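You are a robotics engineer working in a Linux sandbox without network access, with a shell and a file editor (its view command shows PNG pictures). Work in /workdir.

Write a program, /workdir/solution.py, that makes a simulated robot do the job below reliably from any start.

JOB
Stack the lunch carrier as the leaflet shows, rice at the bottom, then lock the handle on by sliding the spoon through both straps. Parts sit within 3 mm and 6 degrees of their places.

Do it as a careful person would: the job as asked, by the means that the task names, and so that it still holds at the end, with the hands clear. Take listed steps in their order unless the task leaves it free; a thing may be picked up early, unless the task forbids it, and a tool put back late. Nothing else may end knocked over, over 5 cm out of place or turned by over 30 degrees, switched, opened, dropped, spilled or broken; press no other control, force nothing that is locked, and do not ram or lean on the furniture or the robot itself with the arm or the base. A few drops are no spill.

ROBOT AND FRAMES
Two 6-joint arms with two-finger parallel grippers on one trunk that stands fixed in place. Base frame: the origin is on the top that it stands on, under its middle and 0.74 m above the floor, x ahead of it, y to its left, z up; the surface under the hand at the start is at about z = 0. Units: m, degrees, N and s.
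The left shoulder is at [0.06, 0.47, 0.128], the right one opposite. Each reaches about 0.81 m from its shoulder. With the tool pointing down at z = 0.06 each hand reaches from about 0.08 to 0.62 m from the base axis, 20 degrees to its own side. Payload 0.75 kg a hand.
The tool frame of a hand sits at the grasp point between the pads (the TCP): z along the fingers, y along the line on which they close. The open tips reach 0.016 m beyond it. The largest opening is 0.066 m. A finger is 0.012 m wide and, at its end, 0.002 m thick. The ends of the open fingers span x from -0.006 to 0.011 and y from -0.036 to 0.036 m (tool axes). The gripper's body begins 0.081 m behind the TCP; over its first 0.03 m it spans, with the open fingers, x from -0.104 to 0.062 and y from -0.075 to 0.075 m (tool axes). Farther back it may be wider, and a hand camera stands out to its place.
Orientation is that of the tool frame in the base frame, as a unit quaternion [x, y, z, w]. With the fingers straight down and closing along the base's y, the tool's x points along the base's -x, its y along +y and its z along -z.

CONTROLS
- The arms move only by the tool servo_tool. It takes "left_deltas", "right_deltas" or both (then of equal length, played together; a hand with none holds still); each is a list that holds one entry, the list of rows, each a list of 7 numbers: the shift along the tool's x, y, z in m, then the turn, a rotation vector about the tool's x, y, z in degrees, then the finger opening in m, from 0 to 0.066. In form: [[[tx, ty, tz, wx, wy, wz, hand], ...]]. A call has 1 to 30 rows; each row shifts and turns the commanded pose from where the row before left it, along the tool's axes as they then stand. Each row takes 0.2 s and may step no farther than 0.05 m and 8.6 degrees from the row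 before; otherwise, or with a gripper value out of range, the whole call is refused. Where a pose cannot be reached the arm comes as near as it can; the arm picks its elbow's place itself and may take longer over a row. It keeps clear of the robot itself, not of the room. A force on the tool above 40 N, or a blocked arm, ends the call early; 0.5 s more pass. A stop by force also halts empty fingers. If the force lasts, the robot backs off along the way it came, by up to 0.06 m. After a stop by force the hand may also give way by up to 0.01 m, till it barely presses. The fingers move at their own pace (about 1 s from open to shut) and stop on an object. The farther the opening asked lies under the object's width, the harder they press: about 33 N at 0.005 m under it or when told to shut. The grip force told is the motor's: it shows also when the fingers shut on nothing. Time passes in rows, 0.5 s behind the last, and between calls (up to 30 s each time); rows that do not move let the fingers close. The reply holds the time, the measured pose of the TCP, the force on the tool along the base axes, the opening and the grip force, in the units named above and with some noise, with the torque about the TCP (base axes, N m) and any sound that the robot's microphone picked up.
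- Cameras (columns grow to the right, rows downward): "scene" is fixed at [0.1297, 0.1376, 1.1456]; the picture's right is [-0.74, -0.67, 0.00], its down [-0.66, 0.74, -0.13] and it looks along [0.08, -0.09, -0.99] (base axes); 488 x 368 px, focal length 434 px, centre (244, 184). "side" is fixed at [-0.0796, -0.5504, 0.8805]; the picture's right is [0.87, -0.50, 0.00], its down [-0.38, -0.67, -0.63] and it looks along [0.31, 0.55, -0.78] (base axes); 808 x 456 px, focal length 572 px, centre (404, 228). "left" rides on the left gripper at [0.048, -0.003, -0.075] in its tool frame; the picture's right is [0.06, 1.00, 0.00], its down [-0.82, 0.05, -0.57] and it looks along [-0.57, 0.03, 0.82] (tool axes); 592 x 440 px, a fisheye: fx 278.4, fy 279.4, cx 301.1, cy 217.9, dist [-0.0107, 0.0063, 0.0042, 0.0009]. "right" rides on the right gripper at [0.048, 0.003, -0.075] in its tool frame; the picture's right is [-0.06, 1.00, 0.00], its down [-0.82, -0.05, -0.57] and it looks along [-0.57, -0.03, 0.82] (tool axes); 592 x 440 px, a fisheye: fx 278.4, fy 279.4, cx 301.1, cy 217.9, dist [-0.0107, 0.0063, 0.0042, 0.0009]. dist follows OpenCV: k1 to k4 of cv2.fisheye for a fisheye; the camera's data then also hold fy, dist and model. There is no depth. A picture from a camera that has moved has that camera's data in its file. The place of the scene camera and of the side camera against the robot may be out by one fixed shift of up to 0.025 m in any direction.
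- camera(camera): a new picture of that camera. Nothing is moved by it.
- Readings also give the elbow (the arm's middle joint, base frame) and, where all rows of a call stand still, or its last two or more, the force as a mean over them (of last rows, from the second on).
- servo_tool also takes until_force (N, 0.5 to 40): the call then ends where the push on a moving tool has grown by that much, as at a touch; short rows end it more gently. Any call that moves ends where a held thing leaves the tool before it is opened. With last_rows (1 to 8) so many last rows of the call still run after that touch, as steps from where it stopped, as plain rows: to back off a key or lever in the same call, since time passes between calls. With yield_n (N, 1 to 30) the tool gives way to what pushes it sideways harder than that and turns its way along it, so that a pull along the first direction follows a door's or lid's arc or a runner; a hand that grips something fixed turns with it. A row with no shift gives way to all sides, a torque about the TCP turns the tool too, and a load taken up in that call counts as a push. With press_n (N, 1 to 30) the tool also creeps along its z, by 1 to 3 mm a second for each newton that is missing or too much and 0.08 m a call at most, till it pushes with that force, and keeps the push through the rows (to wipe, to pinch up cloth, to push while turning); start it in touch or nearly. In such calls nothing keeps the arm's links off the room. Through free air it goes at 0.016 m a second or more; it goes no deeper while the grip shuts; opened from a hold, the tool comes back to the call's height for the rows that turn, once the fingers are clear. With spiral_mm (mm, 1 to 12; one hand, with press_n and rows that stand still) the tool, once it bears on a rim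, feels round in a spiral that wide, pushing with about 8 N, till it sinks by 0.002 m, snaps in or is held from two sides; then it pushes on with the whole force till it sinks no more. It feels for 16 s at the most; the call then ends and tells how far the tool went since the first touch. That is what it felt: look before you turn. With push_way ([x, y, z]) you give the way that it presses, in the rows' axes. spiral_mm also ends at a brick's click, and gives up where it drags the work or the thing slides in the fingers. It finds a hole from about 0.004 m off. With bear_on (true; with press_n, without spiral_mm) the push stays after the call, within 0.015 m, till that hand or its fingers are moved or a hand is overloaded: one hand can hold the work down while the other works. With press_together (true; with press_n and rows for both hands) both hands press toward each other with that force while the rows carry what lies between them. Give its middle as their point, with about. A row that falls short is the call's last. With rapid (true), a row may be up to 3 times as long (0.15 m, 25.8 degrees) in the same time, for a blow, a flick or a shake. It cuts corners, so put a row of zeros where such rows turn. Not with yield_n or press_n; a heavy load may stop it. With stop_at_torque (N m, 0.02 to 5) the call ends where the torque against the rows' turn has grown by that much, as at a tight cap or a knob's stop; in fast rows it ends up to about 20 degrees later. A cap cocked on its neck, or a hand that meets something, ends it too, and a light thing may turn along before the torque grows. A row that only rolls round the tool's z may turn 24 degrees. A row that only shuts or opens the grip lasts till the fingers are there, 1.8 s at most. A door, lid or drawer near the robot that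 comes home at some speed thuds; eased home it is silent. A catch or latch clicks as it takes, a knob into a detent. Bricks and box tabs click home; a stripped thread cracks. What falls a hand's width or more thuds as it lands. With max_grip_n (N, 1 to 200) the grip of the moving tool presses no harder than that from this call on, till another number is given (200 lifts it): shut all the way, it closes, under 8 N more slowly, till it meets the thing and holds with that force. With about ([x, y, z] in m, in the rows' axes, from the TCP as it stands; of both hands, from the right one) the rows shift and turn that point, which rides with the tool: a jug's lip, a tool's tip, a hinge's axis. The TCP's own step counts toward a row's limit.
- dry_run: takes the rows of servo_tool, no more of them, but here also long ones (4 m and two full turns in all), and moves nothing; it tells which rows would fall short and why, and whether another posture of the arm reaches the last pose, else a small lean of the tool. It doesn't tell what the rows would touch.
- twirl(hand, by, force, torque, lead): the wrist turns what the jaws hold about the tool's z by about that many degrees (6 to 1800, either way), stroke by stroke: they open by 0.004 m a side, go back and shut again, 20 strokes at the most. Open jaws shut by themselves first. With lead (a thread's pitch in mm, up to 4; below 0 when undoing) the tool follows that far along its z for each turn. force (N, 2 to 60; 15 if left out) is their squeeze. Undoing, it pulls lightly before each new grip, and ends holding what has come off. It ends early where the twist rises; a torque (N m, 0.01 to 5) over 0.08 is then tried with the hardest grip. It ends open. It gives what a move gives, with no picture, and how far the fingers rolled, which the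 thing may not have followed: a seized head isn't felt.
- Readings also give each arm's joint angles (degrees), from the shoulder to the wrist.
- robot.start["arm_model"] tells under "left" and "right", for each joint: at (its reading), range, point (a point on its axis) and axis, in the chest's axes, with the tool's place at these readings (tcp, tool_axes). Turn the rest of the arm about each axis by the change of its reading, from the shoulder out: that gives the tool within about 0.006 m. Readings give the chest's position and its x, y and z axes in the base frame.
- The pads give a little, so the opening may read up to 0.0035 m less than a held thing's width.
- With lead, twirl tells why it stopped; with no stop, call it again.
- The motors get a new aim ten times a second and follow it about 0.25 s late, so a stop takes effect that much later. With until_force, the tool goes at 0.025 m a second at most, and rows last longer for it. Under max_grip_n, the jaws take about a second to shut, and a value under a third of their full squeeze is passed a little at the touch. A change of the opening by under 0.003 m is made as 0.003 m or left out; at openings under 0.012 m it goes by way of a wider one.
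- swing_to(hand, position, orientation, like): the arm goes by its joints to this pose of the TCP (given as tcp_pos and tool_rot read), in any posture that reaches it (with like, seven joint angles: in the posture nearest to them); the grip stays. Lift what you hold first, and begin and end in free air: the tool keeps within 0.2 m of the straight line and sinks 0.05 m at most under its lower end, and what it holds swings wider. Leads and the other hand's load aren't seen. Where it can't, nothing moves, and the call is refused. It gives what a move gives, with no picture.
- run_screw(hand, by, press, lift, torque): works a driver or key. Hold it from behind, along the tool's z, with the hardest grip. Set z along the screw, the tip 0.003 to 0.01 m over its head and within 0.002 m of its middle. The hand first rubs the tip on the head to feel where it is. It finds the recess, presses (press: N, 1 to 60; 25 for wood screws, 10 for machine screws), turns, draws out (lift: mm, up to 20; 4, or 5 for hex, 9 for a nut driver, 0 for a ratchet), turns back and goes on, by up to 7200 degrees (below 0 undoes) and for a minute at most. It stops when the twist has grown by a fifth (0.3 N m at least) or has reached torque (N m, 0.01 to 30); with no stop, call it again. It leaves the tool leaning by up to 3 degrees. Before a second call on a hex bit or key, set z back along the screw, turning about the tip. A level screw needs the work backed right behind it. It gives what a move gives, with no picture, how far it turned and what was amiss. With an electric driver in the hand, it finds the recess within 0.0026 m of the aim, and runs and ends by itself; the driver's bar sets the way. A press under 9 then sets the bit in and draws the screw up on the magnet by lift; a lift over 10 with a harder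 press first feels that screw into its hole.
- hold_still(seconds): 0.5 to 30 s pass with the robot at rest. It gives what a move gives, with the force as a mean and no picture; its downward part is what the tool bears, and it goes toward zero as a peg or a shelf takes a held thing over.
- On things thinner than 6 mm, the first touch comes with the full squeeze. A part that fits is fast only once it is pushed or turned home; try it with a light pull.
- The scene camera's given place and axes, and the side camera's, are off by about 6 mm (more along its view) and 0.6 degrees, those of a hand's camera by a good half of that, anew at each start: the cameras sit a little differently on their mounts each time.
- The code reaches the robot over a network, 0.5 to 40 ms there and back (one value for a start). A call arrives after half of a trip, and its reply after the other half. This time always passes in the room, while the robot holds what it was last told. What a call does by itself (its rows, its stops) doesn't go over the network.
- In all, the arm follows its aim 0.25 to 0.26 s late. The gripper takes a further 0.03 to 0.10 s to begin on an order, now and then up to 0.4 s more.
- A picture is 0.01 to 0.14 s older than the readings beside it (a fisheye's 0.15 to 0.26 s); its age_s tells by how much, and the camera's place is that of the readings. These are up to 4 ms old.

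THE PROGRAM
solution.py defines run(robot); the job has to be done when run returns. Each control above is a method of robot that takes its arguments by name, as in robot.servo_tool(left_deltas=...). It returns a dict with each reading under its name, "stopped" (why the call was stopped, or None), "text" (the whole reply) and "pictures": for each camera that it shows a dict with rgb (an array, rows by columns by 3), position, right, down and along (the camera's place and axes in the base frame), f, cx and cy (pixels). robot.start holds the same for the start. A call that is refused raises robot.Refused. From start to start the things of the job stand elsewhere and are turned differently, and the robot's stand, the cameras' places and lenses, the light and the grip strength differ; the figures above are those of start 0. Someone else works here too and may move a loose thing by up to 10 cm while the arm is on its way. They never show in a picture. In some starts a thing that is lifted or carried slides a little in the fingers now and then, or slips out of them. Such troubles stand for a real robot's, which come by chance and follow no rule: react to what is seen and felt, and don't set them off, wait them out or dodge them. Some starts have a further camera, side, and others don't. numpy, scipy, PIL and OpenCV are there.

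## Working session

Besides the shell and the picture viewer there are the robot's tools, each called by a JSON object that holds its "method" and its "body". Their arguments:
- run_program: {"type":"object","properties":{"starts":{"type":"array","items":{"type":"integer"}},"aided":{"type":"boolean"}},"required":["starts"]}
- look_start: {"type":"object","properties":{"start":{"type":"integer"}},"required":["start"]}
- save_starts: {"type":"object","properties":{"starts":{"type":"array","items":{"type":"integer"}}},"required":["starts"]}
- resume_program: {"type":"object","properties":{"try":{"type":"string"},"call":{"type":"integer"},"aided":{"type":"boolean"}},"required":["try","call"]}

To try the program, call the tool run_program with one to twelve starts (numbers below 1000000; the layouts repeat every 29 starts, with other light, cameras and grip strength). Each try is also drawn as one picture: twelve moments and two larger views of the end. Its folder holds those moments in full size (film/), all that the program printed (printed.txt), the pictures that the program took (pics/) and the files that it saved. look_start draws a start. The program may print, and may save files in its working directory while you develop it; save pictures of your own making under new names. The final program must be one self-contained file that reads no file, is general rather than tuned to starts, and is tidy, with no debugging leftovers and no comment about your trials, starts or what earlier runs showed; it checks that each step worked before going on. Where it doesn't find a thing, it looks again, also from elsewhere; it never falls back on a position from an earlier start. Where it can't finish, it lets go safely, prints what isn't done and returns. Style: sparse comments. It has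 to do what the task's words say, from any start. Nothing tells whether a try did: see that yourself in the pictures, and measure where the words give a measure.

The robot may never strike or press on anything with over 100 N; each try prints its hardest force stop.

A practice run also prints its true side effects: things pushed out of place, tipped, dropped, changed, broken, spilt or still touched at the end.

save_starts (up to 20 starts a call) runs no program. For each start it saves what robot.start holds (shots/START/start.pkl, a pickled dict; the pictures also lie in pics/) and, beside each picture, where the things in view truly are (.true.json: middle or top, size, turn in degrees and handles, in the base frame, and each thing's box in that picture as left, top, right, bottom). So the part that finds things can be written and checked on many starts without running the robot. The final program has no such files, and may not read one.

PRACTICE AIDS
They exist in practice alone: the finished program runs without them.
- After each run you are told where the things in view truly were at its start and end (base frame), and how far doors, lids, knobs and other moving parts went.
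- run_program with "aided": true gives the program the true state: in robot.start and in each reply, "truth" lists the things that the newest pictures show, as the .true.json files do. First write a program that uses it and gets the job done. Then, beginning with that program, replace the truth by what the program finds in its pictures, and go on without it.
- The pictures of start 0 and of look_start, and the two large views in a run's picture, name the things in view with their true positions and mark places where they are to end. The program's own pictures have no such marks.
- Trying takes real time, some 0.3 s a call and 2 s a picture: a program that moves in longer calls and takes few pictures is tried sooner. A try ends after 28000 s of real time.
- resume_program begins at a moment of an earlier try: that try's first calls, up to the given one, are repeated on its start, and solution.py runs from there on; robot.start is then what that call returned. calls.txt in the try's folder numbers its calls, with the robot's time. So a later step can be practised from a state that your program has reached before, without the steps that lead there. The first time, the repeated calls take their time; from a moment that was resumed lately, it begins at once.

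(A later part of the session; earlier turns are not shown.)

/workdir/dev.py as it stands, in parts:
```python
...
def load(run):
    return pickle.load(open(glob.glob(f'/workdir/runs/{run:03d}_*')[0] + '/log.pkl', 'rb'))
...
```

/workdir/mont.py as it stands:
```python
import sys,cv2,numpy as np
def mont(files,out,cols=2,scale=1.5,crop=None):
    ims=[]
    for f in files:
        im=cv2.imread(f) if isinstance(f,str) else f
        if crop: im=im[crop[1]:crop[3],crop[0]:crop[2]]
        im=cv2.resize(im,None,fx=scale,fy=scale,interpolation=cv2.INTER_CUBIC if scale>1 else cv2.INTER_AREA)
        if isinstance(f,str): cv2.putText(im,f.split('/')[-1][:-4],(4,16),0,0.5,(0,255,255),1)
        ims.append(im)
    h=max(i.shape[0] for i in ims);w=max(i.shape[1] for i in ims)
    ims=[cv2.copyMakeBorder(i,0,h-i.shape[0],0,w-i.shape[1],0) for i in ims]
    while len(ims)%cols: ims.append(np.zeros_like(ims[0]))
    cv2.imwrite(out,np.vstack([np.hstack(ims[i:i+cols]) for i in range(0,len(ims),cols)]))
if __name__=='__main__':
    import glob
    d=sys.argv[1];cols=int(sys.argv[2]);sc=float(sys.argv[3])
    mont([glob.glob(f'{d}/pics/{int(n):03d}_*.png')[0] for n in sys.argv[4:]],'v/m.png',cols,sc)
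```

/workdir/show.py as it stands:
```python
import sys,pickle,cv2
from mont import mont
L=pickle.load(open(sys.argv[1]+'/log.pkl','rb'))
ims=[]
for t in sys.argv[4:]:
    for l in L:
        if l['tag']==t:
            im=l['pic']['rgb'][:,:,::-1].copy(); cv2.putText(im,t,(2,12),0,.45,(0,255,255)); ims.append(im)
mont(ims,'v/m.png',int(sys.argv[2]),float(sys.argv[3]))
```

{"method": "run_program", "body": {"starts": [27,11,12], "aided": true}}

```text
start 27: the program ran to its end; ended at 152 s after 133 calls; force stops 0; side effects: none; picture: runs/006_start27/film.png
truly, at the start (base frame, m): carrier frame middle [0.336, 0.068, 0.124], turned 81.0 degrees; rice tier middle [0.427, 0.27, 0.031], turned 97.0 degrees; sambar tier middle [0.238, -0.117, 0.031], turned -167.0 degrees; kootu tier middle [0.244, 0.467, 0.031], turned 96.0 degrees; beans tier middle [0.25, 0.296, 0.031], turned -97.0 degrees; beetroot tier middle [0.464, 0.485, 0.031], turned -154.0 degrees; carrier lid middle [0.346, -0.269, 0.02], turned 80.0 degrees; carrier handle middle [0.385, -0.115, 0.037], turned -90.0 degrees; locking spoon middle [0.453, -0.223, 0.019], turned -90.0 degrees; draining board middle [0.345, -0.185, 0.01], turned -90.0 degrees; lunch carrier leaflet middle [0.624, 0.09, 0.133], turned -86.0 degrees; draining board middle [0.332, 0.367, 0.004], turned -97.0 degrees
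truly, at the end (base frame, m): carrier frame middle [0.336, 0.068, 0.124], turned 81.0 degrees; rice tier middle [0.427, 0.27, 0.031], turned 97.0 degrees; sambar tier middle [0.238, -0.117, 0.031], turned -167.0 degrees; kootu tier middle [0.244, 0.467, 0.031], turned 96.0 degrees; beans tier middle [0.25, 0.296, 0.031], turned -97.0 degrees; beetroot tier middle [0.464, 0.485, 0.031], turned -154.0 degrees; carrier lid middle [0.346, -0.269, 0.02], turned 80.0 degrees; carrier handle middle [0.35, -0.104, 0.037], turned -88.0 degrees; locking spoon middle [0.453, -0.223, 0.019], turned -90.0 degrees; draining board middle [0.332, 0.367, 0.004], turned -97.0 degrees; draining board middle [0.345, -0.185, 0.01], turned -90.0 degrees
.6, 1.7] op 0.066 0.0 q [33.2, 10.0, 0.0, 93.2, 0.2, 73.8, -63.8]
r t=121.7 cmd [ 0.2709 -0.1371  0.2697] err [ 3.1  1.1 -1.8] [-0.3  0.1 -0.2] F [-2.1, -3.3, -3.0] op 0.066 0.1 q [57.2, 7.0, 0.0, 73.6, 0.2, 98.0, -51.0]
r t=123.4 cmd [ 0.2489 -0.2992  0.1566] err [ 1.3  2.6 -0. ] [-0.3  0.3  0.2] F [2.3, 1.9, 0.4] op 0.066 0.1 q [40.8, -28.0, 0.0, 131.9, 2.3, 60.4, -37.8]
r t=126.8 cmd [ 0.3552 -0.2096  0.21  ] err [ 0.8  0.3 -2.3] [-0.3  0.5 -0.2] F [-1.6, -2.1, -1.8] op 0.066 0.1 q [39.8, -8.0, 0.0, 106.3, 3.7, 58.0, 57.2]
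r t=129.8 cmd [ 0.4022 -0.1392  0.1883] err [ 1.3  0.4 -2. ] [-0.   0.4 -0.3] F [-4.5, -3.9, -1.2] op 0.066 0.1 q [44.4, 22.6, 0.0, 66.7, -1.0, 88.6, -19.3]
r t=131.6 cmd [ 0.2249 -0.2097  0.1691] err [ 2.8  3.6 -2.3] [-0.2  0.2 -0. ] F [2.6, 3.2, 0.5] op 0.066 0.1 q [57.9, -5.3, 0.0, 108.1, -0.5, 80.5, -8.8]
r t=133.4 cmd [ 0.3826 -0.1451  0.2581] err [ 0.5 -1.1 -2.5] [-0.4  0.4 -0.4] F [-4.7, -4.0, -2.4] op 0.066 0.1 q [38.9, 5.7, 0.0, 81.1, 14.8, 73.8, -56.0]
r t=135.6 cmd [ 0.3413 -0.2103  0.2888] err [ 4.2  2.6 -5.9] [-0.5  0.4 -0.1] F [2.9, 2.9, 1.0] op 0.066 0.0 q [42.6, -3.0, 0.0, 84.2, 0.0, 85.0, 2.3]
r t=137.6 cmd [ 0.2297 -0.0509  0.1884] err [ 2.2 -1.5 -2.2] [-0.7  0.1 -0.1] F [-1.4, -3.1, -0.5] op 0.066 0.1 q [69.0, 11.7, 0.0, 83.5, -3.1, 75.1, 29.6]
r t=140.5 cmd [ 0.33 -0.33  0.25] err [ 1.7  3.5 -8.5] [-0.2  1.2 -0.2] F [-0.6, 0.8, -2.3] op 0.066 0.0 q [27.6, -9.0, 0.0, 97.6, 0.4, 92.7, -2.3]
r t=143.3 cmd [ 0.32 -0.56  0.1 ] err [0.9 3.6 0.6] [ 0.4 -0.2 -0.2] F [0.7, 0.6, 2.1] op 0.066 0.2 q [-15.8, -0.6, 0.0, 117.3, -3.6, 77.7, -14.5]
r t=144.4 cmd [ 0.32 -0.56  0.1 ] err [0.9 3.6 0.6] [ 0.4 -0.2 -0.2] F [0.1, 0.2, 0.8] op 0.066 0.0 q [-15.8, -0.6, 0.0, 117.3, -3.6, 77.7, -14.5]
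r t=145.8 cmd [ 0.32 -0.56  0.1 ] err [ 1.1  3.3 -0.1] [ 0.4 -0.1 -0.2] F [-0.3, 0.3, 1.8] op 0.05 0.1 q [-15.9, -0.4, 0.0, 117.3, -3.6, 77.7, -14.5]
r t=147.2 cmd [ 0.32 -0.56  0.1 ] err [ 0.7  3.2 -0.7] [ 0.4 -0.1 -0.2] F [1.1, -1.5, 0.9] op 0.035 0.1 q [-15.9, -0.4, 0.0, 117.4, -3.6, 77.6, -14.5]
r t=148.6 cmd [ 0.32 -0.56  0.1 ] err [ 0.7  3.2 -0.7] [ 0.4 -0.1 -0.2] F [0.3, 0.0, 1.3] op 0.02 0.0 q [-15.9, -0.4, 0.0, 117.4, -3.6, 77.6, -14.5]
r t=150.0 cmd [ 0.32 -0.56  0.1 ] err [ 0.7  3.1 -0.7] [ 0.4 -0.1 -0.2] F [1.1, 0.4, 1.6] op 0.002 0.1 q [-15.9, -0.4, 0.0, 117.4, -3.6, 77.6, -14.5]
r t=151.8 cmd [ 0.3  -0.5   0.25] err [-1.6  1.3 -7.4] [ 0.5  1.4 -0.3] F [-0.3, -0.3, -2.2] op 0.0656 0.1 q [-7.2, -21.5, 0.0, 108.9, 0.3, 94.0, -6.8]

start 11: the program ran to its end; ended at 144 s after 133 calls; force stops 0; side effects: none; picture: runs/006_start11/film.png
truly, at the start (base frame, m): carrier frame middle [0.25, 0.112, 0.124], turned 99.0 degrees; rice tier middle [0.444, 0.212, 0.031], turned 75.0 degrees; sambar tier middle [0.214, -0.073, 0.031], turned -42.0 degrees; kootu tier middle [0.276, 0.468, 0.031], turned 149.0 degrees; beans tier middle [0.268, 0.28, 0.031], turned -92.0 degrees; beetroot tier middle [0.464, 0.409, 0.031], turned 48.0 degrees; carrier lid middle [0.241, -0.283, 0.02], turned -155.0 degrees; carrier handle middle [0.385, -0.115, 0.037], turned -90.0 degrees; locking spoon middle [0.453, -0.223, 0.019], turned -90.0 degrees; draining board middle [0.345, -0.185, 0.01], turned -90.0 degrees; draining board middle [0.343, 0.357, 0.004], turned -92.0 degrees; lunch carrier leaflet middle [0.643, 0.055, 0.133], turned -91.0 degrees
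truly, at the end (base frame, m): carrier frame middle [0.25, 0.112, 0.124], turned 99.0 degrees; rice tier middle [0.444, 0.212, 0.031], turned 75.0 degrees; sambar tier middle [0.214, -0.073, 0.031], turned -42.0 degrees; kootu tier middle [0.276, 0.468, 0.031], turned 149.0 degrees; beans tier middle [0.268, 0.28, 0.031], turned -92.0 degrees; beetroot tier middle [0.464, 0.409, 0.031], turned 48.0 degrees; carrier lid middle [0.241, -0.283, 0.02], turned -155.0 degrees; carrier handle middle [0.385, -0.115, 0.037], turned -90.0 degrees; locking spoon middle [0.453, -0.223, 0.019], turned -90.0 degrees; draining board middle [0.343, 0.357, 0.004], turned -92.0 degrees; draining board middle [0.345, -0.185, 0.01], turned -90.0 degrees
 12.6, 0.0, 93.3, 4.2, 48.6, 67.3]
r t=111.7 cmd [ 0.3741 -0.1183  0.1384] err [ 1.7 -0.6 -1.6] [-0.2  0.3 -0.3] F [-2.8, -3.2, -0.9] op 0.0659 0.1 q [48.2, 28.0, 0.0, 67.5, -0.5, 90.2, -47.9]
r t=114.7 cmd [ 0.2745 -0.2608  0.2648] err [ 2.5  2.3 -0.9] [-0.   0.5 -0.2] F [2.8, 2.2, 1.8] op 0.0659 0.0 q [51.5, -22.3, 0.0, 108.0, -11.3, 76.6, 37.1]
r t=117.2 cmd [ 0.267  -0.2409  0.273 ] err [ 0.1 -0.3 -1.9] [-0.2  0.5 -0.1] F [-0.9, -2.2, -1.7] op 0.0659 0.1 q [43.3, -24.0, 0.0, 108.7, 7.2, 72.8, -43.4]
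r t=120.9 cmd [ 0.3592 -0.2307  0.1792] err [-0.4  0.2 -0.5] [-0.2  0.6  0.2] F [-3.4, -1.9, -1.1] op 0.0659 0.1 q [38.2, 8.6, 0.0, 88.7, 1.0, 88.1, 61.4]
r t=123.8 cmd [ 0.2993 -0.1707  0.1571] err [ 3.5  0.4 -5.3] [-0.9  0.7 -0.4] F [4.0, 3.9, 0.6] op 0.0659 0.1 q [51.9, 4.3, 0.0, 99.5, -1.9, 72.6, -7.8]
r t=125.2 cmd [ 0.3673 -0.2181  0.1406] err [-0.7 -2.5 -1.4] [-0.2  0.8 -0. ] F [-1.7, -1.9, -0.9] op 0.0659 0.0 q [39.1, 7.1, 0.0, 98.2, 0.1, 71.9, -35.5]
r t=128.2 cmd [ 0.3794 -0.116   0.2005] err [ 1.2 -0.4 -1. ] [-0.4  0.5 -0.5] F [-4.1, -5.4, -2.4] op 0.0659 0.0 q [48.3, 29.3, 0.0, 53.5, -1.2, 102.7, -106.2]
r t=130.9 cmd [ 0.3535 -0.2282  0.1882] err [ 2.2  1.5 -4. ] [-0.5  1.1 -0.1] F [2.6, 2.5, 0.7] op 0.0659 0.0 q [45.9, -6.7, 0.0, 109.2, -14.5, 59.4, -29.9]
r t=133.4 cmd [ 0.33 -0.33  0.25] err [ 1.   0.6 -5.4] [-0.4  1.2  0.1] F [-0.4, -1.7, -2.3] op 0.0659 0.2 q [27.3, -9.3, 0.0, 97.3, 0.1, 93.3, -2.8]
r t=136.1 cmd [ 0.32 -0.56  0.1 ] err [-0.5  3.   0.7] [ 0.4  0.2 -0.2] F [-1.1, 1.1, 1.3] op 0.0659 0.1 q [-15.9, -0.6, 0.0, 117.4, -3.7, 78.1, -14.6]
r t=137.2 cmd [ 0.32 -0.56  0.1 ] err [-0.5  2.9  0.6] [ 0.4  0.2 -0.2] F [-1.0, -0.1, -0.8] op 0.0659 0.0 q [-15.9, -0.6, 0.0, 117.4, -3.7, 78.1, -14.6]
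r t=138.6 cmd [ 0.32 -0.56  0.1 ] err [-0.5  2.6  0.5] [ 0.4  0.2 -0.3] F [0.9, 0.9, 1.5] op 0.05 0.1 q [-16.0, -0.6, 0.0, 117.4, -3.7, 78.0, -14.7]
r t=139.9 cmd [ 0.32 -0.56  0.1 ] err [-0.5  2.6  0.5] [ 0.4  0.2 -0.3] F [0.9, -0.4, 1.3] op 0.0351 0.1 q [-16.0, -0.5, 0.0, 117.4, -3.7, 78.0, -14.7]
r t=141.2 cmd [ 0.32 -0.56  0.1 ] err [-0.5  2.6  0.5] [ 0.4  0.2 -0.3] F [0.6, 0.0, 0.5] op 0.0199 0.1 q [-16.0, -0.5, 0.0, 117.4, -3.7, 78.0, -14.7]
r t=142.6 cmd [ 0.32 -0.56  0.1 ] err [-0.5  2.6  0.5] [ 0.4  0.2 -0.3] F [0.9, 0.3, 1.2] op 0.0021 0.1 q [-16.0, -0.5, 0.0, 117.4, -3.7, 78.0, -14.7]
r t=144.3 cmd [ 0.3  -0.5   0.25] err [ 0.3  0.4 -7. ] [ 0.6  1.6 -0.1] F [-0.2, 0.2, -2.3] op 0.0659 0.1 q [-7.4, -21.0, 0.0, 108.4, 0.4, 94.2, -7.3]

start 12: the program ran to its end; ended at 151 s after 133 calls; force stops 0; side effects: none; picture: runs/006_start12/film.png
truly, at the start (base frame, m): carrier frame middle [0.304, 0.096, 0.124], turned 85.0 degrees; rice tier middle [0.448, 0.28, 0.031], turned 7.0 degrees; sambar tier middle [0.216, -0.09, 0.031], turned -35.0 degrees; kootu tier middle [0.286, 0.426, 0.031], turned -91.0 degrees; beans tier middle [0.241, 0.262, 0.031], turned -68.0 degrees; beetroot tier middle [0.485, 0.493, 0.031], turned 139.0 degrees; carrier lid middle [0.34, -0.304, 0.02], turned 6.0 degrees; carrier handle middle [0.371, -0.104, 0.037], turned -87.0 degrees; locking spoon middle [0.444, -0.208, 0.019], turned -87.0 degrees; draining board middle [0.334, -0.175, 0.01], turned -87.0 degrees; lunch carrier leaflet middle [0.63, 0.08, 0.133], turned -90.0 degrees; draining board middle [0.357, 0.345, 0.004], turned -91.0 degrees
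truly, at the end (base frame, m): carrier frame middle [0.354, 0.13, 0.124], turned 131.0 degrees; rice tier middle [0.448, 0.28, 0.031], turned 7.0 degrees; sambar tier middle [0.216, -0.09, 0.031], turned -35.0 degrees; kootu tier middle [0.286, 0.426, 0.031], turned -91.0 degrees; beans tier middle [0.241, 0.262, 0.031], turned -68.0 degrees; beetroot tier middle [0.475, 0.519, 0.028], turned 162.0 degrees; carrier lid middle [0.34, -0.304, 0.02], turned 6.0 degrees; carrier handle middle [0.371, -0.104, 0.037], turned -87.0 degrees; locking spoon middle [0.444, -0.208, 0.019], turned -87.0 degrees; draining board middle [0.357, 0.345, 0.004], turned -91.0 degrees; lunch carrier leaflet middle [0.63, 0.08, 0.133], turned -90.0 degrees; draining board middle [0.334, -0.175, 0.01], turned -87.0 degrees
066 0.1 q [31.8, 11.9, 0.0, 93.2, 14.6, 59.9, -24.8]
r t=120.7 cmd [ 0.2625 -0.069   0.1681] err [-0.5  0.2 -3.9] [-0.3  0.  -0.3] F [-3.0, -5.6, -0.9] op 0.066 0.0 q [64.7, 25.2, 0.0, 67.2, -3.2, 96.9, -39.7]
r t=122.7 cmd [ 0.2722 -0.2822  0.1596] err [ 0.5  1.1 -2.3] [-0.6  0.3 -0. ] F [1.8, 2.4, 1.9] op 0.066 0.0 q [41.3, -31.4, 0.0, 138.2, 0.7, 42.2, -74.7]
r t=124.4 cmd [ 0.3165 -0.2123  0.2677] err [ 1.2 -0.6 -3.3] [-0.3  0.3 -0.5] F [-2.8, -2.8, -2.7] op 0.066 0.1 q [44.6, 3.8, 0.0, 78.4, 0.5, 101.4, -81.5]
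r t=126.0 cmd [ 0.3716 -0.2471  0.216 ] err [ 3.8  1.  -7.8] [-0.9  1.   0.1] F [4.4, 2.6, 0.9] op 0.066 0.1 q [34.7, 1.2, 0.0, 92.6, 1.4, 80.0, -66.4]
r t=129.1 cmd [ 0.3794 -0.0683  0.1514] err [ 0.1 -2.2 -5.3] [-0.8  0.7  0.1] F [-3.1, -3.4, -1.6] op 0.066 0.1 q [53.2, 19.4, 0.0, 81.1, -5.3, 61.9, 49.5]
r t=131.3 cmd [ 0.4213 -0.1972  0.2323] err [ 0.5 -0.4 -3.4] [-0.4 -0.   0. ] F [-4.9, -2.7, -3.2] op 0.066 0.1 q [37.0, 19.6, 0.0, 63.1, 0.0, 97.8, 76.5]
r t=134.5 cmd [ 0.3522 -0.2146  0.1594] err [ 3.   0.8 -7.1] [-0.9  0.8 -0.3] F [4.0, 3.0, 1.2] op 0.066 0.1 q [44.6, -3.8, 0.0, 111.7, -8.8, 53.3, -3.7]
r t=137.4 cmd [ 0.2871 -0.1507  0.1342] err [2.3 0.5 0.3] [-0.   0.3 -0.4] F [-0.4, -0.4, 1.1] op 0.066 0.1 q [60.4, -3.3, 0.0, 115.8, -16.4, 47.1, 97.0]
r t=140.0 cmd [ 0.33 -0.33  0.25] err [-0.5  1.2 -4. ] [ 0.1  0.5 -0.1] F [-2.3, -1.0, -2.2] op 0.066 0.1 q [27.5, -10.2, 0.0, 97.9, 0.3, 92.7, -2.5]
r t=142.7 cmd [ 0.32 -0.56  0.1 ] err [ 1.2  2.4 -0.6] [ 0.4 -0.1 -0.3] F [-0.1, 0.5, 1.4] op 0.066 0.0 q [-16.0, -0.3, 0.0, 117.3, -3.6, 77.6, -14.6]
r t=143.9 cmd [ 0.32 -0.56  0.1 ] err [ 1.2  2.4 -0.6] [ 0.4 -0.1 -0.3] F [0.1, -0.1, 1.9] op 0.066 0.1 q [-16.0, -0.3, 0.0, 117.3, -3.6, 77.6, -14.6]
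r t=145.2 cmd [ 0.32 -0.56  0.1 ] err [ 1.1  1.9 -0.7] [ 0.3  0.1 -0.2] F [0.1, 0.5, 2.2] op 0.0499 0.0 q [-16.0, -0.3, 0.0, 117.3, -3.8, 77.6, -14.6]
r t=146.6 cmd [ 0.32 -0.56  0.1 ] err [ 1.   1.5 -1. ] [ 0.2  0.1 -0. ] F [-0.3, 1.5, 0.4] op 0.0351 0.1 q [-16.0, -0.3, 0.0, 117.3, -3.9, 77.6, -14.6]
r t=147.9 cmd [ 0.32 -0.56  0.1 ] err [ 1.4  1.6 -1.3] [ 0.2 -0.1 -0. ] F [0.8, -0.1, 1.3] op 0.02 0.1 q [-16.0, -0.3, 0.0, 117.3, -3.9, 77.4, -14.6]
r t=149.5 cmd [ 0.32 -0.56  0.1 ] err [ 0.7  1.6 -1.4] [ 0.2  0.1 -0. ] F [-2.2, 0.8, 0.2] op 0.0021 0.1 q [-16.0, -0.2, 0.0, 117.3, -3.9, 77.6, -14.6]
r t=151.3 cmd [ 0.3  -0.5   0.25] err [-0.1  0.  -8.2] [ 0.5  1.3 -0.3] F [0.6, -1.2, -1.5] op 0.0658 0.0 q [-7.3, -21.2, 0.0, 108.9, 0.3, 93.8, -7.1]
```

```bash
cd /workdir; cat >> dev.py <<'E'
def loadd(d): return pickle.load(open(f'/workdir/runs/{d}/log.pkl', 'rb'))
E
python3 - <<'E'
from dev import *
for s in (27,11,12):
    L=loadd(f'006_start{s}');seen={}
    for i,l in enumerate(L):
        for t in l['reply']['truth']:
            if 'board' in t['name']: continue
            k=(tuple(t['centre']),t['yaw'])
            if t['name'] in seen and seen[t['name']][0]!=k: print(s,i,l['last']['time_s'],t['name'],seen[t['name']],k,l['cam'],l['last'][l['cam']+'_tcp_pos'],L[i-1]['last'][l['cam']+'_tcp_pos'])
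            seen[t['name']]=(k,i)
E
python3 show.py runs/006_start11 5 0.65 open
```

```text
27 40 102.2 carrier handle (((0.385, -0.115, 0.037), -90.0), 39) ((0.35, -0.104, 0.037), -88.0) right [0.3745, -0.0517, 0.1207] [0.2937, -0.0884, 0.1385]
12 22 57.1 carrier frame (((0.304, 0.096, 0.124), 85.0), 21) ((0.304, 0.096, 0.124), 84.0) left [0.2534, 0.1693, 0.1892] [0.2851, 0.3062, 0.2303]
12 23 58.6 carrier frame (((0.304, 0.096, 0.124), 84.0), 22) ((0.318, 0.096, 0.124), 71.0) left [0.3686, 0.183, 0.1965] [0.2534, 0.1693, 0.1892]
12 25 62.1 carrier frame (((0.318, 0.096, 0.124), 71.0), 24) ((0.31, 0.085, 0.13), 68.0) left [0.4006, 0.0787, 0.1263] [0.3738, 0.2861, 0.1169]
12 26 69.6 carrier frame (((0.31, 0.085, 0.13), 68.0), 25) ((0.354, 0.13, 0.124), 131.0) left [0.4597, 0.4737, 0.0531] [0.4006, 0.0787, 0.1263]
12 28 72.3 beetroot tier (((0.485, 0.493, 0.031), 139.0), 27) ((0.486, 0.497, 0.031), 140.0) left [0.4612, 0.4737, 0.0522] [0.4597, 0.4744, 0.0531]
12 29 73.7 beetroot tier (((0.486, 0.497, 0.031), 140.0), 28) ((0.488, 0.503, 0.03), 141.0) left [0.4612, 0.4736, 0.0522] [0.4612, 0.4737, 0.0522]
12 30 75.8 beetroot tier (((0.488, 0.503, 0.03), 141.0), 29) ((0.475, 0.519, 0.028), 162.0) left [0.4614, 0.4737, 0.0524] [0.4612, 0.4736, 0.0522]
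```

View /workdir/v/m.png

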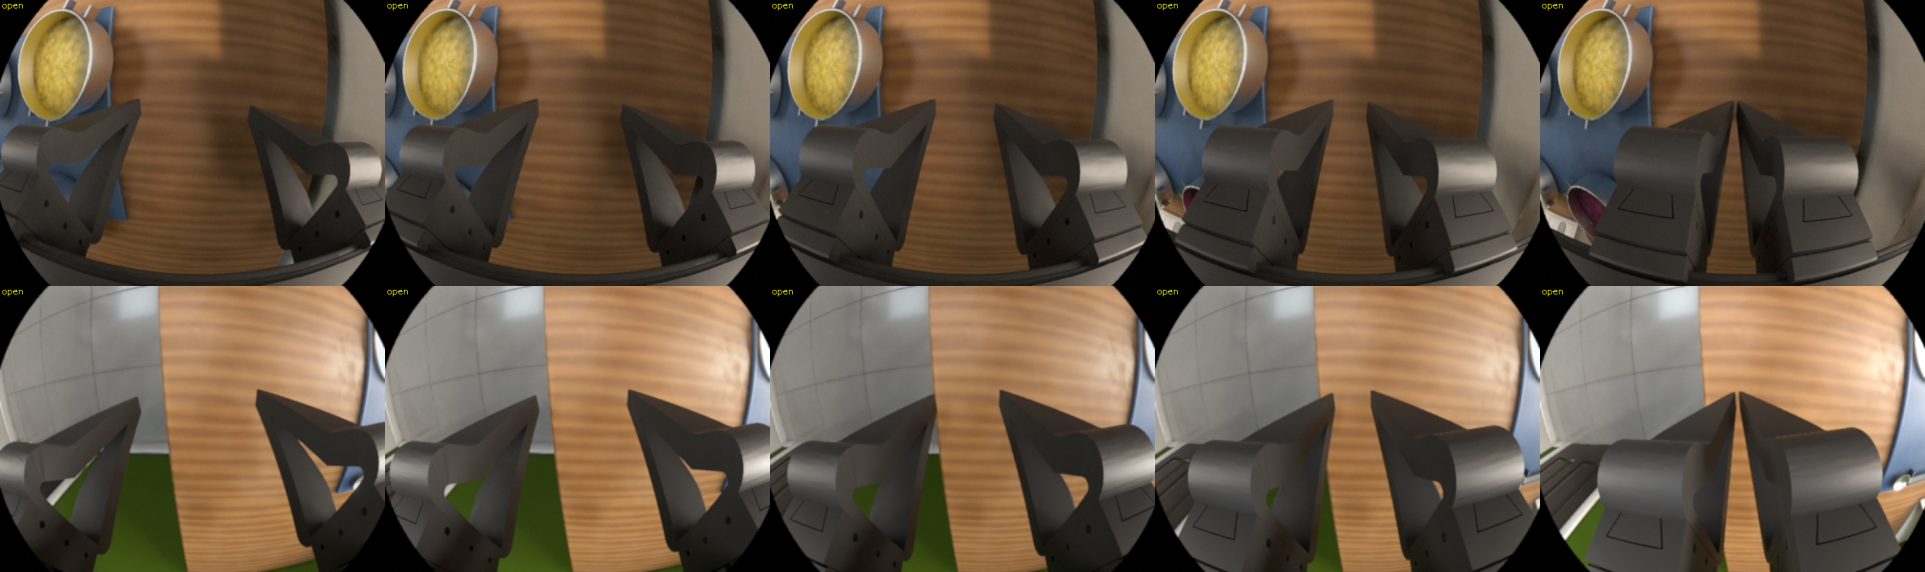

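```bash
cd /workdir; grep -n STOP runs/006_*/printed.txt; grep '^l' runs/006_start12/printed.txt | cut -c1-170 | awk 'NR>=17 && NR<=27'; python3 - <<'E'
from dev import *
L=loadd('006_start12')
for i,l in enumerate(L[:31]):
    ex=[x for x in l['last']['text'].split('\n') if not x.startswith(('left_','right_','chest','time_s','left joints'))]
    if ex: print(i,ex)
E
```

```text
runs/006_start11/printed.txt:7:STOPPED stopped in row 16 (left hand): the arm was blocked (upper arm on something outside); the commanded pose is now the measured one
runs/006_start12/printed.txt:5:STOPPED stopped in row 11 (left hand): the arm was blocked (upper arm on something outside); the commanded pose is now the measured one
runs/006_start12/printed.txt:20:STOPPED stopped in row 9 (left hand): the arm was blocked (upper arm on something outside); the commanded pose is now the measured one
runs/006_start12/printed.txt:27:STOPPED stopped in row 5 (left hand): the arm was blocked (upper arm on something outside); the commanded pose is now the measured one
runs/006_start27/printed.txt:4:STOPPED stopped in row 5 (left hand): the arm was blocked (upper arm on something outside); the commanded pose is now the measured one
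l t=38.1 cmd [0.2776 0.411  0.2088] err [  7.7 -40.5  21.3] [-12.8   4.4  22.8] F [3.1, 0.3, 2.1] op 0.066 0.0 q [13.5, -18.5, 0.0, 109.9, 12.8, 94.0, 0.5]
l t=40.4 cmd [0.2662 0.3538 0.1834] err [ 33.1 -36.   28.9] [-12.1   7.9  23.1] F [2.5, -1.0, -2.4] op 0.066 0.1 q [22.8, -35.0, 0.0, 131.2, 17.4, 52.6, 50.1]
l t=42.6 cmd [0.3499 0.4193 0.1901] err [ -2.6 -10.3   1. ] [-12.3   8.1  22.8] F [-2.7, -1.3, -1.8] op 0.066 0.1 q [0.0, -22.2, 0.0, 122.6, 19.6, 65.5, 75.5]
l t=46.3 cmd [0.2929 0.3965 0.2223] err [ 19.4 -23.4  16.3] [-12.5   7.9  23.2] F [2.4, -0.9, 1.5] op 0.066 0.1 q [31.7, -25.4, 0.0, 114.9, -14.9, 78.9, 2.6]
l t=48.9 cmd [0.3057 0.3592 0.1938] err [ 26.4 -19.   21.6] [-11.7   7.8  22.7] F [-1.7, 0.8, 0.6] op 0.066 0.0 q [22.7, -17.2, 0.0, 111.1, 4.4, 76.4, 57.7]
l t=50.1 cmd [0.3381 0.3204 0.1707] err [35.  -7.6 22.1] [-11.5   8.1  23.1] F [-3.4, 1.9, -1.1] op 0.066 0.1 q [20.9, -7.1, 0.0, 105.9, 10.6, 72.6, 55.2]
l t=51.6 cmd [0.247  0.33   0.1751] err [ 44.5 -42.   36.8] [-11.7   8.   23.2] F [3.6, -1.0, 2.1] op 0.066 0.1 q [23.9, -28.6, 0.0, 126.2, 24.9, 59.5, 32.6]
l t=53.1 cmd [0.2354 0.3861 0.2589] err [ 49.7 -79.9 -28.6] [ -3.    3.8 -27.5] F [-1.2, 0.7, -0.3] op 0.066 0.1 q [25.9, -34.8, 0.0, 126.7, 16.6, 59.3, 60.4]
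l t=57.1 cmd [0.2728 0.2523 0.21  ] err [-19.4 -83.  -20.8] [ -2.9   3.6 -27.2] F [-1.5, 3.6, -1.8] op 0.066 0.0 q [55.1, -1.2, 0.0, 99.0, 3.9, 80.3, -28.4]
l t=58.6 cmd [0.3688 0.3177 0.226 ] err [  -0.2 -134.7  -29.5] [ -2.9   3.7 -27.3] F [-2.8, 2.9, -1.8] op 0.066 0.1 q [42.3, 8.5, 0.0, 85.4, 1.3, 80.6, -69.5]
l t=60.2 cmd [0.3254 0.4175 0.1522] err [  48.4 -131.4  -35.3] [ -2.8   4.3 -27.6] F [4.0, -1.2, 0.3] op 0.066 0.1 q [27.7, -1.0, 0.0, 113.6, 5.7, 58.3, -71.7]
1 ['the left upper arm leant on something, up to 49 N', 'hardest press of base, trunk or arm so far: 49 N', 'stops so far: 1', 'stopped in row 11 (left hand): the arm was blocked (upper arm on something outside); the commanded pose is now the measured one']
2 ['the left upper arm leant on something, up to 20 N', 'hardest press of base, trunk or arm so far: 49 N', 'stops so far: 1']
3 ['hardest press of base, trunk or arm so far: 49 N', 'stops so far: 1']
4 ['hardest press of base, trunk or arm so far: 49 N', 'stops so far: 1']
5 ['hardest press of base, trunk or arm so far: 49 N', 'stops so far: 1']
6 ['hardest press of base, trunk or arm so far: 49 N', 'stops so far: 1']
7 ['hardest press of base, trunk or arm so far: 49 N', 'stops so far: 1']
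8 ['hardest press of base, trunk or arm so far: 49 N', 'stops so far: 1']
9 ['hardest press of base, trunk or arm so far: 49 N', 'stops so far: 1']
10 ['hardest press of base, trunk or arm so far: 49 N', 'stops so far: 1']
11 ['hardest press of base, trunk or arm so far: 49 N', 'stops so far: 1']
12 ['hardest press of base, trunk or arm so far: 49 N', 'stops so far: 1']
13 ['hardest press of base, trunk or arm so far: 49 N', 'stops so far: 1']
14 ['hardest press of base, trunk or arm so far: 49 N', 'stops so far: 1']
15 ['the left upper arm leant on something, up to 47 N', 'hardest press of base, trunk or arm so far: 49 N', 'stops so far: 2', 'stopped in row 9 (left hand): the arm was blocked (upper arm on something outside); the commanded pose is now the measured one']
16 ['the left upper arm leant on something, up to 31 N', 'hardest press of base, trunk or arm so far: 49 N', 'stops so far: 2']
17 ['hardest press of base, trunk or arm so far: 49 N', 'stops so far: 2']
18 ['hardest press of base, trunk or arm so far: 49 N', 'stops so far: 2']
19 ['hardest press of base, trunk or arm so far: 49 N', 'stops so far: 2']
20 ['hardest press of base, trunk or arm so far: 49 N', 'stops so far: 2']
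21 ['the left upper arm leant on something, up to 42 N', 'hardest press of base, trunk or arm so far: 49 N', 'stops so far: 3', 'stopped in row 5 (left hand): the arm was blocked (upper arm on something outside); the commanded pose is now the measured one']
22 ['hardest press of base, trunk or arm so far: 49 N', 'stops so far: 3']
23 ['hardest press of base, trunk or arm so far: 49 N', 'stops so far: 3']
24 ['hardest press of base, trunk or arm so far: 49 N', 'stops so far: 3']
25 ['hardest press of base, trunk or arm so far: 49 N', 'stops so far: 3']
26 ['hardest press of base, trunk or arm so far: 49 N', 'stops so far: 3']
27 ['hardest press of base, trunk or arm so far: 49 N', 'stops so far: 3']
28 ['hardest press of base, trunk or arm so far: 49 N', 'stops so far: 3']
29 ['hardest press of base, trunk or arm so far: 49 N', 'stops so far: 3']
30 ['hardest press of base, trunk or arm so far: 49 N', 'stops so far: 3']
```

```bash
cd /workdir; for s in 27 11 12; do grep -A1 STOP runs/006_start$s/printed.txt | grep '^l' | cut -c1-190; done; python3 - <<'E'
from dev import *
for s in (27,11,12):
  L=loadd(f'006_start{s}')
  for i,l in enumerate(L):
    h=l['cam'];r=l['last']
    if 'blocked' in r['text'] or r[h+'_joint angles'][1]<-27: print(s,i,h,'BLOCK' if 'blocked' in r['text'] else 'lean' if 'leant' in r['text'] else '',r[h+'_joint angles'],r[h+'_elbow'])
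ims=[cv2.imread(f'shots/{s}/pics/000_side.png') for s in (11,12,27,5)]
mont(ims,'v/a.png',2,1)
E
```

```text
l t=6.2 cmd [0.2876 0.4266 0.2096] err [  3.6 -26.3   7.1] [-1.7  8.9  2.1] F [0.4, -0.5, -2.1] op 0.066 0.0 q [28.3, -33.7, 0.0, 125.3, -14.7, 72.7, -6.8]
l t=12.6 cmd [0.2305 0.3733 0.1493] err [ -3.4 -10.6 -11.7] [ 1.7  2.3 -3.5] F [-0.6, -0.2, -1.5] op 0.0659 0.1 q [39.3, -35.8, 0.0, 139.9, -7.1, 66.2, 124.8]
l t=10.3 cmd [0.2466 0.4381 0.1574] err [ -9.1 -66.4  15.2] [-12.5   5.2  22.6] F [-0.9, -0.2, -1.3] op 0.066 0.1 q [48.9, -35.2, 0.0, 134.6, -20.9, 75.7, 45.2]
l t=40.4 cmd [0.2662 0.3538 0.1834] err [ 33.1 -36.   28.9] [-12.1   7.9  23.1] F [2.5, -1.0, -2.4] op 0.066 0.1 q [22.8, -35.0, 0.0, 131.2, 17.4, 52.6, 50.1]
l t=53.1 cmd [0.2354 0.3861 0.2589] err [ 49.7 -79.9 -28.6] [ -3.    3.8 -27.5] F [-1.2, 0.7, -0.3] op 0.066 0.1 q [25.9, -34.8, 0.0, 126.7, 16.6, 59.3, 60.4]
27 0 left BLOCK [28.3, -33.7, 0.0, 125.3, -14.7, 72.7, -6.8] [-0.0431, 0.5259, 0.411]
27 3 left  [21.8, -28.8, 0.0, 125.7, 32.5, 69.5, -63.8] [-0.0261, 0.504, 0.42]
27 4 left  [26.5, -30.5, 0.0, 125.4, 11.5, 82.9, -58.4] [-0.0298, 0.5148, 0.4169]
27 18 left  [18.9, -32.1, 0.0, 115.3, 22.7, 87.3, 33.5] [-0.043, 0.505, 0.4141]
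27 20 left  [10.6, -28.8, 0.0, 113.9, 0.4, 85.1, 14.9] [-0.031, 0.487, 0.4201]
27 21 left  [34.1, -31.9, 0.0, 130.3, 8.6, 55.3, 21.4] [-0.0291, 0.5301, 0.414]
27 44 right  [17.0, -32.1, 0.0, 122.3, 21.8, 71.3, -33.1] [-0.0439, -0.5021, 0.4141]
27 50 right  [40.8, -28.0, 0.0, 131.9, 2.3, 60.4, -37.8] [-0.007, -0.528, 0.4211]
11 0 left  [7.5, -39.2, 0.0, 125.0, 9.1, 85.4, -18.4] [-0.0821, 0.4889, 0.398]
11 3 left BLOCK [39.3, -35.8, 0.0, 139.9, -7.1, 66.2, 124.8] [-0.039, 0.551, 0.4062]
11 9 left  [21.9, -33.5, 0.0, 135.5, 18.7, 60.1, -114.1] [-0.0481, 0.513, 0.4111]
11 17 left  [15.9, -37.1, 0.0, 125.0, 26.6, 73.5, -64.5] [-0.0679, 0.5069, 0.4029]
11 35 right  [42.3, -32.6, 0.0, 111.5, -5.1, 83.8, -50.6] [-0.0221, -0.5448, 0.4131]
11 44 right  [38.4, -36.2, 0.0, 122.2, 13.3, 68.2, 43.4] [-0.041, -0.5498, 0.405]
12 1 left BLOCK [48.9, -35.2, 0.0, 134.6, -20.9, 75.7, 45.2] [-0.022, 0.564, 0.4073]
12 15 left BLOCK [22.8, -35.0, 0.0, 131.2, 17.4, 52.6, 50.1] [-0.0541, 0.5181, 0.4079]
12 20 left  [23.9, -28.6, 0.0, 126.2, 24.9, 59.5, 32.6] [-0.0228, 0.507, 0.4201]
12 21 left BLOCK [25.9, -34.8, 0.0, 126.7, 16.6, 59.3, 60.4] [-0.05, 0.523, 0.408]
12 50 right  [41.3, -31.4, 0.0, 138.2, 0.7, 42.2, -74.7] [-0.0188, -0.54, 0.4149]
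```

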